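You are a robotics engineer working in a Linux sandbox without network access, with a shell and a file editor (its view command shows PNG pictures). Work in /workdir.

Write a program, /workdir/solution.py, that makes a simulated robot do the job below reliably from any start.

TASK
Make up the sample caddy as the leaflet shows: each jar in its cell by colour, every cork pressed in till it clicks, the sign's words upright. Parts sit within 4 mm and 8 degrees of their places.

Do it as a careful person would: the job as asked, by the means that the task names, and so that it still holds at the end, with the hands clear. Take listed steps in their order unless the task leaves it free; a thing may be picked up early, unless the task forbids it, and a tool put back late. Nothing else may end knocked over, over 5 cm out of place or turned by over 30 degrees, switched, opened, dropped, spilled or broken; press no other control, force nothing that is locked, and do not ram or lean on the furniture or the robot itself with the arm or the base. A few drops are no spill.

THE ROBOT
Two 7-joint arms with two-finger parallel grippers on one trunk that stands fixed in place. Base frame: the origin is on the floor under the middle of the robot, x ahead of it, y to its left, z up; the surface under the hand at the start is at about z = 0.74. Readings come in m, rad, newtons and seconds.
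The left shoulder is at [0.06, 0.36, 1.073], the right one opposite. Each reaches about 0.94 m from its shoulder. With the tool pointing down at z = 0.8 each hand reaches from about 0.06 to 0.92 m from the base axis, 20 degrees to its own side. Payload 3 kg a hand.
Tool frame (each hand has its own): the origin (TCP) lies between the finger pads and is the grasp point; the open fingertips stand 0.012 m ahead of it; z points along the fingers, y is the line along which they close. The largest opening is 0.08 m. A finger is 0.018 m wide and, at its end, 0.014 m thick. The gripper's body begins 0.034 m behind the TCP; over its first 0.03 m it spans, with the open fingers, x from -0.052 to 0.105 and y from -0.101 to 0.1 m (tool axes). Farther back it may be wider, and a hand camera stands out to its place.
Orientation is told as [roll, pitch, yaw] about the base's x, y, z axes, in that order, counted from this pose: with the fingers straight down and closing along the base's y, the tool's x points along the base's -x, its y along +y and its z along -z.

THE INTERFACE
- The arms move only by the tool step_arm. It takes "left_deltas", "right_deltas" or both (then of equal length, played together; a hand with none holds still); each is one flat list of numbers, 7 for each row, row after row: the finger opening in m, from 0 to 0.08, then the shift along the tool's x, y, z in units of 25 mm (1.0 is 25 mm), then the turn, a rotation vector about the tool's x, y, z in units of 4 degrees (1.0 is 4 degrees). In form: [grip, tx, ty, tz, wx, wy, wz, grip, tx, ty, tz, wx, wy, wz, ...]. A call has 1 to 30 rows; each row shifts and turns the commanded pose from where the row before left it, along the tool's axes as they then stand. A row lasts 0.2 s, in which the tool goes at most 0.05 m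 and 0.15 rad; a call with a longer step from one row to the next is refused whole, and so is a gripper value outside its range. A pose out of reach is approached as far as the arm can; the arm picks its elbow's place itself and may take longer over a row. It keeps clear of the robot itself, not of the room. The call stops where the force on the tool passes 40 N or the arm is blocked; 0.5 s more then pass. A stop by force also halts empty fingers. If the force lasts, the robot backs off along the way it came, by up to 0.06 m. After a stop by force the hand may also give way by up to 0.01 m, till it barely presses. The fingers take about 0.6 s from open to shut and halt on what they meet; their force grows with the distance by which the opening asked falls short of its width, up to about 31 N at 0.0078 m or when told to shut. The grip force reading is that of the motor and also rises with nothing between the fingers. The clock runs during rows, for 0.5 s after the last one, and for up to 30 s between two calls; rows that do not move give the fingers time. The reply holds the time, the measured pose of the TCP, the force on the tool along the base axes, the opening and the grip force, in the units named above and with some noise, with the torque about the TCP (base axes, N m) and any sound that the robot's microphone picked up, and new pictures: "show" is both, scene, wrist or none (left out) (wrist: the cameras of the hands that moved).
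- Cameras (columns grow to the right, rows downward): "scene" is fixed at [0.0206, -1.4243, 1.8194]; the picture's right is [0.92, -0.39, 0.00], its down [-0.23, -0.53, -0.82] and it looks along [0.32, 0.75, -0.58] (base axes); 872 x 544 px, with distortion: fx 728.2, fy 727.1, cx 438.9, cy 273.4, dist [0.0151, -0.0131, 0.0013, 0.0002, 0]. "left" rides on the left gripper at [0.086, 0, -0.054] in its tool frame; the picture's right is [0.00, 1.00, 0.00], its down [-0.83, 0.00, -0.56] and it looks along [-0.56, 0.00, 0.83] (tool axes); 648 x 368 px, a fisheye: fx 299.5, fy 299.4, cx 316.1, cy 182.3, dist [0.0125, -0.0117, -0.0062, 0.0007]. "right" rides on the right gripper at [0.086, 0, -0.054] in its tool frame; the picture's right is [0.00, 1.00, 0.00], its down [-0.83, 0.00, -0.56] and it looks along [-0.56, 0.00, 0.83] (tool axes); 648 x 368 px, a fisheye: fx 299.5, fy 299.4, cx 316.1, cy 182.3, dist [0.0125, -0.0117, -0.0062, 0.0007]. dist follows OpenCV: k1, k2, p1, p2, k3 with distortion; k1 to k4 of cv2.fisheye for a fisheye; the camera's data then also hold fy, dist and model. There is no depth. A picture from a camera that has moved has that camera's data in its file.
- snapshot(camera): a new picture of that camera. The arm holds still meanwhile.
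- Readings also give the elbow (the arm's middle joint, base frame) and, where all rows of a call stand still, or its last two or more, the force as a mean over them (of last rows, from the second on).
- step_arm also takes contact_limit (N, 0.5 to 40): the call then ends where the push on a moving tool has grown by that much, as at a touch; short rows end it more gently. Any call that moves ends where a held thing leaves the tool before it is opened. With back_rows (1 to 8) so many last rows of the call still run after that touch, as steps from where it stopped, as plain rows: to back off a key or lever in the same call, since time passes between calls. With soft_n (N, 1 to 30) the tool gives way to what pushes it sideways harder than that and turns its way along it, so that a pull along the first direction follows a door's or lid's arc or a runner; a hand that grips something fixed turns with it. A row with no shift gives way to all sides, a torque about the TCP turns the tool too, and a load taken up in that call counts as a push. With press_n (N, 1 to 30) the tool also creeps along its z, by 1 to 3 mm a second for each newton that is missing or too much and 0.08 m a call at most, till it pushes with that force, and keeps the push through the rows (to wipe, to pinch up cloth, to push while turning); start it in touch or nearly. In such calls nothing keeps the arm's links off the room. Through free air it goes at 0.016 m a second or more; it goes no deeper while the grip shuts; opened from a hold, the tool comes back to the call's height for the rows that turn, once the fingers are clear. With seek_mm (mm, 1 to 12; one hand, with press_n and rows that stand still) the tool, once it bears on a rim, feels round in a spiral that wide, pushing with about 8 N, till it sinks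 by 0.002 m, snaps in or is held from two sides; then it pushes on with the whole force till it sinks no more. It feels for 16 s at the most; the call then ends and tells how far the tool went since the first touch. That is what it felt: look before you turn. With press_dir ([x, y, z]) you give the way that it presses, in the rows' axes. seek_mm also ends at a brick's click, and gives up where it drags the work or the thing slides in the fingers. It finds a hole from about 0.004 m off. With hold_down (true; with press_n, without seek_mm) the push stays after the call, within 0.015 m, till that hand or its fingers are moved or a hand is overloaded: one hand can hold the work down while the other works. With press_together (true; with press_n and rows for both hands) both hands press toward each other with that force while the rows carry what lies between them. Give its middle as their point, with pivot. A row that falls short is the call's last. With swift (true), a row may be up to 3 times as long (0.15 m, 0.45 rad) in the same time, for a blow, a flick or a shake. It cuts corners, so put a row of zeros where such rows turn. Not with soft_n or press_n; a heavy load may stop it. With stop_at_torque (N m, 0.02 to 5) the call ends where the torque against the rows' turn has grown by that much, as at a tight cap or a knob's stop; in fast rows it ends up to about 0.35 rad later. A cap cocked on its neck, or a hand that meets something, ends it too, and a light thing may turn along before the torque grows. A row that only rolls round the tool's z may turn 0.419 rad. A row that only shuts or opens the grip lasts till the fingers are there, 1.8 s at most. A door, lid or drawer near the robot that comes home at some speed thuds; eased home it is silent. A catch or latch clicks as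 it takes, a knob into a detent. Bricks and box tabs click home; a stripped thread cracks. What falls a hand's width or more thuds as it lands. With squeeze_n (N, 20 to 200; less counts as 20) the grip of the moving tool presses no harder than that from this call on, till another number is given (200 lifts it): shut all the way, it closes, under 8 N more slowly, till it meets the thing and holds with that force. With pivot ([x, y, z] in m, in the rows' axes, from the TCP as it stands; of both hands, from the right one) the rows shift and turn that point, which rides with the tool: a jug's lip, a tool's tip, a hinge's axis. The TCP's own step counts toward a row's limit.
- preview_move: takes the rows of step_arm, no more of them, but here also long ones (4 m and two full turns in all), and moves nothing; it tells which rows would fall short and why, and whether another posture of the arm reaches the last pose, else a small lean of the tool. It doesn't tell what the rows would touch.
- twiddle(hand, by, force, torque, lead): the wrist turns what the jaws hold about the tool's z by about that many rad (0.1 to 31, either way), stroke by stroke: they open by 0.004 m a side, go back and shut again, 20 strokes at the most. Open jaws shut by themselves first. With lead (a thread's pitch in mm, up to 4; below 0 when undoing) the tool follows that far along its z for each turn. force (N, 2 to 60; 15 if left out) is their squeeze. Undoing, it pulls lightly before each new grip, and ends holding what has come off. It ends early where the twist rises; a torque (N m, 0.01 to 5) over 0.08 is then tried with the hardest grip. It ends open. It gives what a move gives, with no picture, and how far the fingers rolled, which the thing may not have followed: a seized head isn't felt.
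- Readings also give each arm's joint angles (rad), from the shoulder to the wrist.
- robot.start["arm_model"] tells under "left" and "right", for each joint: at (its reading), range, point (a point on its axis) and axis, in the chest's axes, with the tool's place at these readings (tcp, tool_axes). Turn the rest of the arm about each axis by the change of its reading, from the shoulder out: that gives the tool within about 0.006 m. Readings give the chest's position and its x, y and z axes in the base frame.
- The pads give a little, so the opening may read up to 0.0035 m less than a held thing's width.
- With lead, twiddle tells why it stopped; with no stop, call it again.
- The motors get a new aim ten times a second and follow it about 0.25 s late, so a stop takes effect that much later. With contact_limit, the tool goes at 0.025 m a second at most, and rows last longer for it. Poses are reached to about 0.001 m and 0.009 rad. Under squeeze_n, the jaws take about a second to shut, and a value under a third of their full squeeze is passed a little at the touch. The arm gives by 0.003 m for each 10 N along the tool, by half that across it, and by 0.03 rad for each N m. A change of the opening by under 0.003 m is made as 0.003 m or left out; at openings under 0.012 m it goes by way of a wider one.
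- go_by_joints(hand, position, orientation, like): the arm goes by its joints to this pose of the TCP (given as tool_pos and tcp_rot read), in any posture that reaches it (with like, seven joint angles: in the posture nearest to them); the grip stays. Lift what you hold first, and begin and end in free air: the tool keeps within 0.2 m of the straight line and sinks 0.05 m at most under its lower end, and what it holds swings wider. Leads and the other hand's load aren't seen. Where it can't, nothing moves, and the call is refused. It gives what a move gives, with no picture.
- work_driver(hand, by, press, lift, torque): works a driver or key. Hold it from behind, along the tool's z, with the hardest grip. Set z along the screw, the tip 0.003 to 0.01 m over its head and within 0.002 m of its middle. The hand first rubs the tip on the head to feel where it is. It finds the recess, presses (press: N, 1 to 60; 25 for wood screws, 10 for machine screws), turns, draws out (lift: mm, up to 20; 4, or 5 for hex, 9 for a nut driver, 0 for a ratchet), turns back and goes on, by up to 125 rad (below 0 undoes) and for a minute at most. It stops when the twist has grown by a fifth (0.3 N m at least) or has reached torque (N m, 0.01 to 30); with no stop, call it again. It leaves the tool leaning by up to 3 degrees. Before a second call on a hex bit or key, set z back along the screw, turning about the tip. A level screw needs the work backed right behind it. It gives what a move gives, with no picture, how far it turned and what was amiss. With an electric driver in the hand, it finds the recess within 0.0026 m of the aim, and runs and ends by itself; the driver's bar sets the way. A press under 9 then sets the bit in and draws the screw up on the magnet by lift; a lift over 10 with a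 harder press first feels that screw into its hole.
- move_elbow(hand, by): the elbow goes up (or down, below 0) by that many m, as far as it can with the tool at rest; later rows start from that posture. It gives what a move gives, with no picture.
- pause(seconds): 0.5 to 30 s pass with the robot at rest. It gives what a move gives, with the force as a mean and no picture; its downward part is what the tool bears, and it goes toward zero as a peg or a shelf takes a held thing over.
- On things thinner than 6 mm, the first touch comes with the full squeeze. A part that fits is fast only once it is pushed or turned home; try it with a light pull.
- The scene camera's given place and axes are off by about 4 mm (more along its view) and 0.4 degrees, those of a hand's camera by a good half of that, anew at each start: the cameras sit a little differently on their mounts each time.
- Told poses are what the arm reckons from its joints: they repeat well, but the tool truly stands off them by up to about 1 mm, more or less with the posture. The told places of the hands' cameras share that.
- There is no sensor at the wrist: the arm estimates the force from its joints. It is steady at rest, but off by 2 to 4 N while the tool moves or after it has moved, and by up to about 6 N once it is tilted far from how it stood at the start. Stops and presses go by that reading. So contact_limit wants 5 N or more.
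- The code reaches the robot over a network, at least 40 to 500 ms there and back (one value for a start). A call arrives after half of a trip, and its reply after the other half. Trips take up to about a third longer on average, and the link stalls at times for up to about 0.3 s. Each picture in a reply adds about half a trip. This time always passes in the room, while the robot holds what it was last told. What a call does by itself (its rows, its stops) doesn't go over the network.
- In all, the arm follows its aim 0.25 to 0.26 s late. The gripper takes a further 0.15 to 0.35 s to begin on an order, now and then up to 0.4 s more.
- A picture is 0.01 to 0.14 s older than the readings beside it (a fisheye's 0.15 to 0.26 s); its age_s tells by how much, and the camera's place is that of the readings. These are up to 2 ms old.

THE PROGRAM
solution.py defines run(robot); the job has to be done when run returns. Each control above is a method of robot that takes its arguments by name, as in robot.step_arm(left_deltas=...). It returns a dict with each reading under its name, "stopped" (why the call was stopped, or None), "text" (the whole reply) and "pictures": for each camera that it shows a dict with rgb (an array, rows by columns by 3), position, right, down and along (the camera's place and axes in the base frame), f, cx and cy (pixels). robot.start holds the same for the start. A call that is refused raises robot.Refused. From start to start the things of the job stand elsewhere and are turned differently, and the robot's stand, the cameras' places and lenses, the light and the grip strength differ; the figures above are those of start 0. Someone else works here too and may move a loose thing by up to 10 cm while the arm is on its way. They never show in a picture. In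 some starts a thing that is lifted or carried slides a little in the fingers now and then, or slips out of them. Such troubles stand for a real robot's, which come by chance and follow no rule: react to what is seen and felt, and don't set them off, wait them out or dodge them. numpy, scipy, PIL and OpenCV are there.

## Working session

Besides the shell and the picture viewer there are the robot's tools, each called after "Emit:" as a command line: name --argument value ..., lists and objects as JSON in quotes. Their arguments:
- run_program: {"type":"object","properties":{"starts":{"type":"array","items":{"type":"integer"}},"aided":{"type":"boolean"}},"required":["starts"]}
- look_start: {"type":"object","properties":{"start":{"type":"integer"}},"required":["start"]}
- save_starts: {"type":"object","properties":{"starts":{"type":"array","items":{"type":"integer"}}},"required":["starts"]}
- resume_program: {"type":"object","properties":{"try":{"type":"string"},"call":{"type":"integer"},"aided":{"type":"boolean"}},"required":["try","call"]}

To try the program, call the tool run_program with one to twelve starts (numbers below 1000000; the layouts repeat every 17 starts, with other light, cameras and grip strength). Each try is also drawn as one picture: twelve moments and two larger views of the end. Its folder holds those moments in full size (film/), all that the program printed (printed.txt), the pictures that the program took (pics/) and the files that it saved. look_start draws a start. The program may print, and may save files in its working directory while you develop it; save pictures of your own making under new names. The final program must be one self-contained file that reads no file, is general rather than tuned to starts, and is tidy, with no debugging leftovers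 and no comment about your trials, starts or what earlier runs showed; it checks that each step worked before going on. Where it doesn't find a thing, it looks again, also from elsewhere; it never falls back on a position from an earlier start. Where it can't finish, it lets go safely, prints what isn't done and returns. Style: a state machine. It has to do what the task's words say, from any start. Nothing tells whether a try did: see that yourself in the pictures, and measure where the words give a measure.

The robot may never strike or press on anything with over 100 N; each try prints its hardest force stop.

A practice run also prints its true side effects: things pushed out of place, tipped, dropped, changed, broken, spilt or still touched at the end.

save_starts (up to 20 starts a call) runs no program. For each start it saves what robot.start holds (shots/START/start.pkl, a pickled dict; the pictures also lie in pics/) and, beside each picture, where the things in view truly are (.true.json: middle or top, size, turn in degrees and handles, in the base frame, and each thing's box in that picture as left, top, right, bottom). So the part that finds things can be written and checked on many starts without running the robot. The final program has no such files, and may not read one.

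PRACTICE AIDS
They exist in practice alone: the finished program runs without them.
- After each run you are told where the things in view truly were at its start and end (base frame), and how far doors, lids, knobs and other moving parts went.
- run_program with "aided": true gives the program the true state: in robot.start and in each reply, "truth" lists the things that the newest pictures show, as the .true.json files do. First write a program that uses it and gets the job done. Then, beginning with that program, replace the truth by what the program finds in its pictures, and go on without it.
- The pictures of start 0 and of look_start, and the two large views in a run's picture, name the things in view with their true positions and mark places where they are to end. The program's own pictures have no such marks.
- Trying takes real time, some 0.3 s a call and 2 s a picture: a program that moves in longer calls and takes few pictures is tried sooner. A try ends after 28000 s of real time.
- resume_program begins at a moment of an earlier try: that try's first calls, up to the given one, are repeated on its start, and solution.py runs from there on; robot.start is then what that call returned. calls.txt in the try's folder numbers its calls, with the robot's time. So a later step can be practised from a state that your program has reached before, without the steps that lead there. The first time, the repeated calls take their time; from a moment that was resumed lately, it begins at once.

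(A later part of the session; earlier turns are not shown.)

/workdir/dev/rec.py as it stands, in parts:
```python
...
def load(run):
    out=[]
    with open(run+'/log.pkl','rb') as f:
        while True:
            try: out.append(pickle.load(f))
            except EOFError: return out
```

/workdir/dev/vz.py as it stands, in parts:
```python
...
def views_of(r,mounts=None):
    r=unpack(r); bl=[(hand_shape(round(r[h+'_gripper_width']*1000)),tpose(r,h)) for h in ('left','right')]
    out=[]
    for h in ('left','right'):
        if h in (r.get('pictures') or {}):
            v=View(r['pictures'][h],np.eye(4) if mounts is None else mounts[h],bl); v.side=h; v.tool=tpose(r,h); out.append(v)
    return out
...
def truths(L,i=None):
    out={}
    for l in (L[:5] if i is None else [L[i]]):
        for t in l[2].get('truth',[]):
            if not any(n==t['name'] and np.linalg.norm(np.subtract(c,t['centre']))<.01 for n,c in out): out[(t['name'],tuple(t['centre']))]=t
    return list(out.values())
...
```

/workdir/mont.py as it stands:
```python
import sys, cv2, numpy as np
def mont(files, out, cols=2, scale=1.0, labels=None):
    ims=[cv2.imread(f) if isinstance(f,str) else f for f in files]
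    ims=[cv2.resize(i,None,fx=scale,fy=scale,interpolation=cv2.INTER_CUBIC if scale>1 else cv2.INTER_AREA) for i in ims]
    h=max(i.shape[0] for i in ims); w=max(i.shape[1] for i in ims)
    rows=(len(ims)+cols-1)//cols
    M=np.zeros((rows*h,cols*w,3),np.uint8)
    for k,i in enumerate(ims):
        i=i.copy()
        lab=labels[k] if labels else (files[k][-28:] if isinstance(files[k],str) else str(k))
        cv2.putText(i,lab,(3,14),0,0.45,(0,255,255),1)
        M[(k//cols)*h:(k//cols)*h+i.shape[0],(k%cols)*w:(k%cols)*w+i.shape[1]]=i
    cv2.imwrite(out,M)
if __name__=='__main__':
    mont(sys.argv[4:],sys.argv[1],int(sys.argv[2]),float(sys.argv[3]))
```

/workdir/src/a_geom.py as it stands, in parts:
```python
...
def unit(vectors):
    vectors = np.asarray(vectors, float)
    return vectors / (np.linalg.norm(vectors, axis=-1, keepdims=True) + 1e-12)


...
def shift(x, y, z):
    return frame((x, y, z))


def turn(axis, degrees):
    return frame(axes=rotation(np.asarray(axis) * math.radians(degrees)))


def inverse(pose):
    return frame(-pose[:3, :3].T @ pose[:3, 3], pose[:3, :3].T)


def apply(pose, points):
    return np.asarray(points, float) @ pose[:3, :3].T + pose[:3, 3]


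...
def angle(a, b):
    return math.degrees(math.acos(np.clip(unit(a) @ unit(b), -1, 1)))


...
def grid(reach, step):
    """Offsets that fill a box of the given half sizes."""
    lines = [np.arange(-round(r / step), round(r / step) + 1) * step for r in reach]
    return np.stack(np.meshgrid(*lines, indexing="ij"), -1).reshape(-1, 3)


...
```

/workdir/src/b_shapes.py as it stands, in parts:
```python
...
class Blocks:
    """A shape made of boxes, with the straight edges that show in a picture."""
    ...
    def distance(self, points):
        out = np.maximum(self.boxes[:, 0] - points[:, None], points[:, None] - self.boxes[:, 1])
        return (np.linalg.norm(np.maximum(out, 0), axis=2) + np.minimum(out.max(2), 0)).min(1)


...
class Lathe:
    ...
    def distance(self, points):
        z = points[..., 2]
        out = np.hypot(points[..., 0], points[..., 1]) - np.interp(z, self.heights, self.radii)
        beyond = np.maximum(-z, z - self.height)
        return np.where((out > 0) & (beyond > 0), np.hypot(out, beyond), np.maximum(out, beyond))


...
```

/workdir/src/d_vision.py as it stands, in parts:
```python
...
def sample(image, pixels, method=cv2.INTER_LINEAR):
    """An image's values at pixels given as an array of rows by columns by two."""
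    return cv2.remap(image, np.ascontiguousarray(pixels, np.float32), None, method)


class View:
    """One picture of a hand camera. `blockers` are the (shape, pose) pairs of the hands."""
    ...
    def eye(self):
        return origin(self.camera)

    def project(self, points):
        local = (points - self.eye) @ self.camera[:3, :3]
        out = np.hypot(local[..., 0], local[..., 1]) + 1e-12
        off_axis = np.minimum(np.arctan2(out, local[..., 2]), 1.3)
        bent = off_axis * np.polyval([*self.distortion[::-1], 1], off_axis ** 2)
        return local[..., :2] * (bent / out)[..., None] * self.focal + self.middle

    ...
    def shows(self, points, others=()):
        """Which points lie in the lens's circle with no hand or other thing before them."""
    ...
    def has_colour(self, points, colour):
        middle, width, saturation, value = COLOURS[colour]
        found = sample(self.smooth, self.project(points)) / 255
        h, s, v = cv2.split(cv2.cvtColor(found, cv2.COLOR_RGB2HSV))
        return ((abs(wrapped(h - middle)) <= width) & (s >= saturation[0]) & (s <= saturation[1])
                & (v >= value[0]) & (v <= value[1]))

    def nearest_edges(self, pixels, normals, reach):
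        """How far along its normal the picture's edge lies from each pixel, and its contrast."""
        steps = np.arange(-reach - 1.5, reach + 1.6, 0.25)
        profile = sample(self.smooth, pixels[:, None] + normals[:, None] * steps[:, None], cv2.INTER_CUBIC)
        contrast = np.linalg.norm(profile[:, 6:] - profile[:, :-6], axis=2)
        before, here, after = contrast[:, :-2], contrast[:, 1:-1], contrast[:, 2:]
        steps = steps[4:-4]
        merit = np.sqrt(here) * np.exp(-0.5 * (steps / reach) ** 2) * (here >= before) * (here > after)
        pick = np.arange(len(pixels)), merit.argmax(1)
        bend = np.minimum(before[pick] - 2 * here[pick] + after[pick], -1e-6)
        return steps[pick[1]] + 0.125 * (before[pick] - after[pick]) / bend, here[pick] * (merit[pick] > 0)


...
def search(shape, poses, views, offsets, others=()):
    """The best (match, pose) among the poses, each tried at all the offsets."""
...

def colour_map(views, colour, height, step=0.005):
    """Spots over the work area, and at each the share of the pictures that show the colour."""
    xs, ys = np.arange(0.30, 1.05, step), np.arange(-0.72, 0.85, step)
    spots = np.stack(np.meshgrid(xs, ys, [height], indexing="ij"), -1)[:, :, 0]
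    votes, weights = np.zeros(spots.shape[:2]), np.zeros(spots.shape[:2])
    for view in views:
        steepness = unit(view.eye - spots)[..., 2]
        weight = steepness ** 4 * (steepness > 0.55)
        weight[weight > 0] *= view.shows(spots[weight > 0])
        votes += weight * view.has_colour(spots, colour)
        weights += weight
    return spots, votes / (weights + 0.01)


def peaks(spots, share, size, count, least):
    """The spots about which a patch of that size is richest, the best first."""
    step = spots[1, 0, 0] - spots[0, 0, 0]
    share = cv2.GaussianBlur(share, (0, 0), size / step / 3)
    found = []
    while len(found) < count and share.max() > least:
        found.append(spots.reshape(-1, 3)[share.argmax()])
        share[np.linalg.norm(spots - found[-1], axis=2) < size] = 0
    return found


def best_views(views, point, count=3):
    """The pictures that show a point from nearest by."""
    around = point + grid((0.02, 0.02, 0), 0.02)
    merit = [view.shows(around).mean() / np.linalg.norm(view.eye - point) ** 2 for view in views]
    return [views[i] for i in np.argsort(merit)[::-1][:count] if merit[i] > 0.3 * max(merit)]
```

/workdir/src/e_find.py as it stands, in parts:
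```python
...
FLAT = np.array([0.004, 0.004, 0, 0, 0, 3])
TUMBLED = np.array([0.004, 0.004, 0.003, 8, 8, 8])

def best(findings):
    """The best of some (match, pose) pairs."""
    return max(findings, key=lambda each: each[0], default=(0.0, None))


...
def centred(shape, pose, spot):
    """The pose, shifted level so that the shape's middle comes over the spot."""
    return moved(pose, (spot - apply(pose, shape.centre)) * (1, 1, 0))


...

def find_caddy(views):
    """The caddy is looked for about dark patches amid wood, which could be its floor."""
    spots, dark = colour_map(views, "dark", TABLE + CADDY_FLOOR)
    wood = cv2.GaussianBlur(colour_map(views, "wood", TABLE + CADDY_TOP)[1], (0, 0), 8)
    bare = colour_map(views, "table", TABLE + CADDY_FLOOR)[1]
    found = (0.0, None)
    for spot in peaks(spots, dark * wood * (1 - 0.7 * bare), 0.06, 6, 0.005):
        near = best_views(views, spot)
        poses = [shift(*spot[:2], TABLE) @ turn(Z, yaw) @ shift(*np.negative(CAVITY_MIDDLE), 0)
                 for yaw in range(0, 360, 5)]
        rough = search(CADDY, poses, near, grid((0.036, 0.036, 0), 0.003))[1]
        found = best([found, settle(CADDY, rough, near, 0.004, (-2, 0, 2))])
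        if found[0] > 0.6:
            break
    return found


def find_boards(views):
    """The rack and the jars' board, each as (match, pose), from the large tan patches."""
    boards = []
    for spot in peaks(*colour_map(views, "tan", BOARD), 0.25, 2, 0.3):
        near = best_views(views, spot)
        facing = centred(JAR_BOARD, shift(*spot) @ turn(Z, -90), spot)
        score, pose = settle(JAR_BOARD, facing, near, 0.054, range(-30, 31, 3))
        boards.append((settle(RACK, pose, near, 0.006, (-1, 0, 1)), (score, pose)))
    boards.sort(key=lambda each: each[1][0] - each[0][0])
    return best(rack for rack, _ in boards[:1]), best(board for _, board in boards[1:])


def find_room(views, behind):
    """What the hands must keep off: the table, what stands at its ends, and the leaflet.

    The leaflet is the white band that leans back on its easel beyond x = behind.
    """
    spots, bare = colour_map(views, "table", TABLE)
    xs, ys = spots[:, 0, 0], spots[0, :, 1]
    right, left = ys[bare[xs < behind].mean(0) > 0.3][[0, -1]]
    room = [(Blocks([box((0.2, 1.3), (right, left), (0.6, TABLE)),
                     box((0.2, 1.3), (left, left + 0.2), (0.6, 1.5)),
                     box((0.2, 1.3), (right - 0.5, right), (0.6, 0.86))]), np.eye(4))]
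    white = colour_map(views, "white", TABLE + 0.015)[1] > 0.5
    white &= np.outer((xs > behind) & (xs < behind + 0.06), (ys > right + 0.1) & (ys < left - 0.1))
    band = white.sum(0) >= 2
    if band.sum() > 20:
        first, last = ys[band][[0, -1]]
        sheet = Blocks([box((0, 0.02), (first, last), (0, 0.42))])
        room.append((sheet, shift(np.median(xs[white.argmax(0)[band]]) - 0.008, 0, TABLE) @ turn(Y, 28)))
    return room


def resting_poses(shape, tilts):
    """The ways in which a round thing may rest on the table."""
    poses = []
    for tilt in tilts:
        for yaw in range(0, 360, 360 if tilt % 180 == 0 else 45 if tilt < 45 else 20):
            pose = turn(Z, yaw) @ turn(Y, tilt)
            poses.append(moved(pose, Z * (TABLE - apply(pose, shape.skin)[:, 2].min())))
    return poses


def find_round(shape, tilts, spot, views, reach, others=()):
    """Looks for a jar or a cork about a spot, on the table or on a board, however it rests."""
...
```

```bash
cd /workdir/src; python3 - <<'E'
p='d_vision.py'; s=open(p).read()
a=s.index('def colour_map('); b=s.index('def peaks(')
s=s[:a]+'''def ground_map(views, measure, height, area):
    """Spots 5 mm apart over an area (x0, x1, y0, y1), and a measure's mean over the pictures."""
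    xs, ys = np.arange(*area[:2], 0.005), np.arange(*area[2:], 0.005)
    spots = np.stack(np.meshgrid(xs, ys, [height], indexing="ij"), -1)[:, :, 0]
    votes, weights = np.zeros(spots.shape[:2]), np.zeros(spots.shape[:2])
    for view in views:
        steepness = unit(view.eye - spots)[..., 2]
        weight = steepness ** 4 * (steepness > 0.55)
        weight[weight > 0] *= view.shows(spots[weight > 0])
        votes += weight * measure(view, spots)
        weights += weight
    return spots, votes / (weights + 0.01)


def colour_map(views, colour, height, area):
    return ground_map(views, lambda view, spots: view.has_colour(spots, colour), height, area)


'''+s[b:]
s=s.replace('''    def nearest_edges(''','''    def edge_strength(self, points):
        strength = cv2.GaussianBlur(np.linalg.norm(self.edge_field, axis=2), (0, 0), 2)
        return sample(strength, self.project(points))

    def nearest_edges(''')
s=s.replace('''    step = spots[1, 0, 0] - spots[0, 0, 0]
    share = cv2.GaussianBlur(share, (0, 0), size / step / 3)''','''    share = cv2.GaussianBlur(share, (0, 0), size / 0.015)''')
open(p,'w').write(s)
p='e_find.py'; s=open(p).read()
s=s.replace('def find_caddy(views):','def find_caddy(views, area):').replace('TABLE + CADDY_FLOOR)','TABLE + CADDY_FLOOR, area)').replace('TABLE + CADDY_TOP)','TABLE + CADDY_TOP, area)')
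s=s.replace('def find_boards(views):','def find_boards(views, area):').replace('"tan", BOARD)','"tan", BOARD, area)')
a=s.index('def find_room'); b=s.index('def resting_poses')
s=s[:a]+'''def find_table(views):
    """The part of the table that the job is on, as (x0, x1, y0, y1)."""
    spots, bare = colour_map(views, "table", TABLE, (0.30, 0.80, -0.75, 0.85))
    right, left = spots[0, bare.mean(0) > 0.3, 1][[0, -1]]
    return 0.30, 1.08, right, left


def find_room(views, area, behind):
    """What the hands must keep off: the table, what stands at its ends, and the leaflet.

    The leaflet is the white band that leans back on its easel beyond x = behind.
    """
    right, left = area[2:]
    room = [(Blocks([box((0.2, 1.3), (right, left), (0.6, TABLE)),
                     box((0.2, 1.3), (left, left + 0.2), (0.6, 1.5)),
                     box((0.2, 1.3), (right - 0.5, right), (0.6, 0.86))]), np.eye(4))]
    spots, white = colour_map(views, "white", TABLE + 0.015, (behind, behind + 0.06, right + 0.1, left - 0.1))
    band = (white > 0.5).sum(0) >= 2
    if band.sum() > 20:
        end = spots[0, band, 1].max()
        foot = np.median(spots[(white > 0.5).argmax(0)[band], 0, 0])
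        sheet = Blocks([box((0, 0.02), (end - 0.43, end), (0, 0.42))])
        room.append((sheet, shift(foot, 0, TABLE) @ turn(Y, 28)))
    return room


'''+s[b:]
s+='''def find_jar(colour, views, area, others=()):
    """A jar is looked for about the patches of its colour."""
    found = (0.0, None)
    for spot in peaks(*colour_map(views, colour, TABLE + 0.035, area), 0.05, 6, 0.12):
        near = best_views(views, spot)
        score, pose = best(find_round(JAR, JAR_TILTS, spot, near, 0.016, others))
        if colour_share(JAR, pose, near, colour) > 0.3:
            found = best([found, (score, pose)])
        if found[0] > 0.55:
            break
    return found


def colour_share(shape, pose, views, colour):
    """How much of a round thing's core has the colour in the pictures."""
    core = apply(pose, shape.centre + grid([shape.width / 4] * 3, shape.width / 8))
    seen = np.concatenate([view.has_colour(core[None], colour)[0, view.shows(core)] for view in views])
    return seen.sum() / (len(seen) + 1)


def find_corks(views, area, others=()):
    """Corks are looked for wherever the pictures are tan and not plain; the best come first."""
    height = TABLE + 0.017
    spots, tan = colour_map(views, "tan", height, area)
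    busy = ground_map(views, View.edge_strength, height, area)[1]
    likely = (cv2.blur(tan, (3, 3)) > 0.5) & (cv2.blur(busy, (7, 7)) > 0.12)
    for shape, pose in others:
        likely[likely] = shape.distance(apply(inverse(pose), spots[likely] + 0.002 * Z)) > 0.008
    offsets = np.vstack([grid((0.02, 0.02, 0), 0.0025) + Z * lift for lift in (0, 0.008)])
    poses = resting_poses(CORK, [0]) + resting_poses(CORK, [90])[::2]
    rough = []
    for row, column in np.unique(np.argwhere(likely) // 8, axis=0):
        spot = spots[0, 0] + np.array([8 * row + 3.5, 8 * column + 3.5, 0]) * 0.005
        near = best_views(views, spot)
        rough.append(search(CORK, [centred(CORK, pose, spot) for pose in poses], near, offsets, others))
    corks = []
    for score, pose in distinct(rough)[:12]:
        spot = apply(pose, CORK.centre)
        near = best_views(views, spot)
        score, pose = best(find_round(CORK, CORK_TILTS, spot, near, 0.008, others))
        if colour_share(CORK, pose, near, "tan") > 0.5:
            corks.append((score, pose))
    return distinct(corks)


def distinct(corks):
    """Of (match, pose) pairs that overlap only the best is kept."""
    kept = []
    for score, pose in sorted(corks, key=lambda each: -each[0]):
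        if all(np.linalg.norm(apply(pose, CORK.centre) - apply(other, CORK.centre)) > 0.028 for _, other in kept):
            kept.append((score, pose))
    return kept


'''
s=s.replace('''TUMBLED =''','''JAR_TILTS, CORK_TILTS = (0, 20, 90), (0, 20, 62, 92, 180)
TUMBLED =''')
open(p,'w').write(s)
E
cat > ../dev/t8.py <<'E'
from vz import *
for s in (17,18,22,27):
    L=load(f'../runs/007_start{s}'); V=sum([views_of(l[2]) for l in L[1:5]],[]); tr=truths(L)
    A=find_table(V); (sc,P),(s2,B)=find_boards(V,A); C=find_caddy(V,A)[1]
    t0=time.time(); print([round(find_jar(c,V,A)[0],2) for c in CELLS],round(time.time()-t0,1))
    corks=[t for t in tr if 'cork' in t['name']]
    oth=[(RACK,P),(CADDY,C),(SIGN,P),(LONG_DIVIDER,P@shift(0,-.045,0)),(SHORT_DIVIDER,P@shift(0,-.09,0)),(SHORT_DIVIDER,P@shift(0,-.135,0)),(SPOON,P@shift(.15,-.05,0))]
    t0=time.time()
    for sc,Q in find_corks(V,A,oth):
        C=apply(Q,CORK.centre); t=min(corks,key=lambda t:np.linalg.norm(C-t['centre']))
        print('  ',round(sc,2),C,f"tilt {angle(Q[:3,2],Z):.0f}", (f"{np.round((C-t['centre'])*1000)} {t['tilt']}" if np.linalg.norm(C-t['centre'])<.02 else ''))
    print(round(time.time()-t0,1))
E
cd ../dev; python3 t8.py
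```

```text
[np.float64(0.74), np.float64(0.76), np.float64(0.68), np.float64(0.72), np.float64(0.7), np.float64(0.71)] 3.4
   0.84 [ 0.457  -0.0235  0.7527] tilt 11 [-1. -1.  2.] 0
   0.8 [ 0.8177 -0.0841  0.7521] tilt 11 [-1. -3.  1.] 0
   0.8 [ 0.4121 -0.3863  0.7508] tilt 6 [ 1. -2. -0.] 0
   0.8 [ 0.6312 -0.5042  0.7512] tilt 12 
   0.67 [ 0.5498 -0.1903  0.7594] tilt 2 
   0.52 [ 0.7491 -0.1996  0.7517] tilt 21 
   0.48 [ 0.7989 -0.4096  0.7548] tilt 61 
   0.47 [ 0.8353 -0.3445  0.7554] tilt 19 
   0.44 [ 0.789  -0.2891  0.764 ] tilt 59 
   0.42 [ 0.778  -0.236   0.7548] tilt 62 
   0.4 [ 0.8342 -0.2061  0.7562] tilt 177 
12.0
[np.float64(0.75), np.float64(0.78), np.float64(0.76), np.float64(0.78), np.float64(0.74), np.float64(0.71)] 2.9
   0.88 [0.6541 0.0406 0.7525] tilt 9 [ 0. -0.  1.] 0
   0.82 [0.5247 0.1851 0.7515] tilt 3 [-0.  0.  0.] 0
   0.81 [0.5213 0.058  0.75  ] tilt 3 
   0.78 [0.794  0.0559 0.7505] tilt 2 [-1. -0. -1.] 0
   0.62 [ 0.6557 -0.3499  0.7537] tilt 96 [-0.  0. -2.] 94
   0.6 [0.553  0.0103 0.7558] tilt 93 
   0.55 [0.8308 0.116  0.7534] tilt 20 
   0.45 [ 0.8351 -0.0537  0.754 ] tilt 4 
   0.35 [ 0.7755 -0.1257  0.7591] tilt 64 
12.5
[np.float64(0.73), np.float64(0.76), np.float64(0.67), np.float64(0.56), np.float64(0.74), np.float64(0.64)] 2.9
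   0.68 [ 0.5097 -0.1797  0.7543] tilt 3 [-2. -4.  3.] 0
   0.67 [ 0.685  -0.4123  0.7565] tilt 2 
   0.65 [ 0.5866 -0.1907  0.7568] tilt 2 
   0.57 [ 0.6074 -0.2944  0.7576] tilt 2 [-1. -1. -1.] 0
   0.49 [ 0.7881 -0.3571  0.7533] tilt 19 
   0.47 [ 0.748  -0.1549  0.7527] tilt 2 
   0.43 [ 0.624  -0.1371  0.7604] tilt 16 [-2.  2.  1.] 0
   0.43 [ 0.7788 -0.1762  0.755 ] tilt 62 
   0.41 [ 0.7736 -0.2339  0.7592] tilt 64 
   0.31 [ 0.8211 -0.2829  0.756 ] tilt 60 
12.6
[np.float64(0.76), np.float64(0.69), np.float64(0.69), np.float64(0.73), np.float64(0.72), np.float64(0.75)] 3.4
   0.81 [ 0.5978 -0.0426  0.7542] tilt 3 
   0.6 [ 0.7321 -0.3327  0.7552] tilt 7 [ 3.  3. -4.] 0
   0.57 [0.7879 0.0598 0.7627] tilt 61 
   0.55 [ 0.7766 -0.4339  0.7534] tilt 62 [ 2.  2. -2.] 63
   0.54 [ 0.6271 -0.1675  0.7565] tilt 3 
   0.49 [ 1.0326 -0.0214  0.7567] tilt 93 
   0.45 [ 0.7978 -0.1833  0.7515] tilt 179 
   0.44 [ 1.0289 -0.1452  0.757 ] tilt 92 
13.5
```

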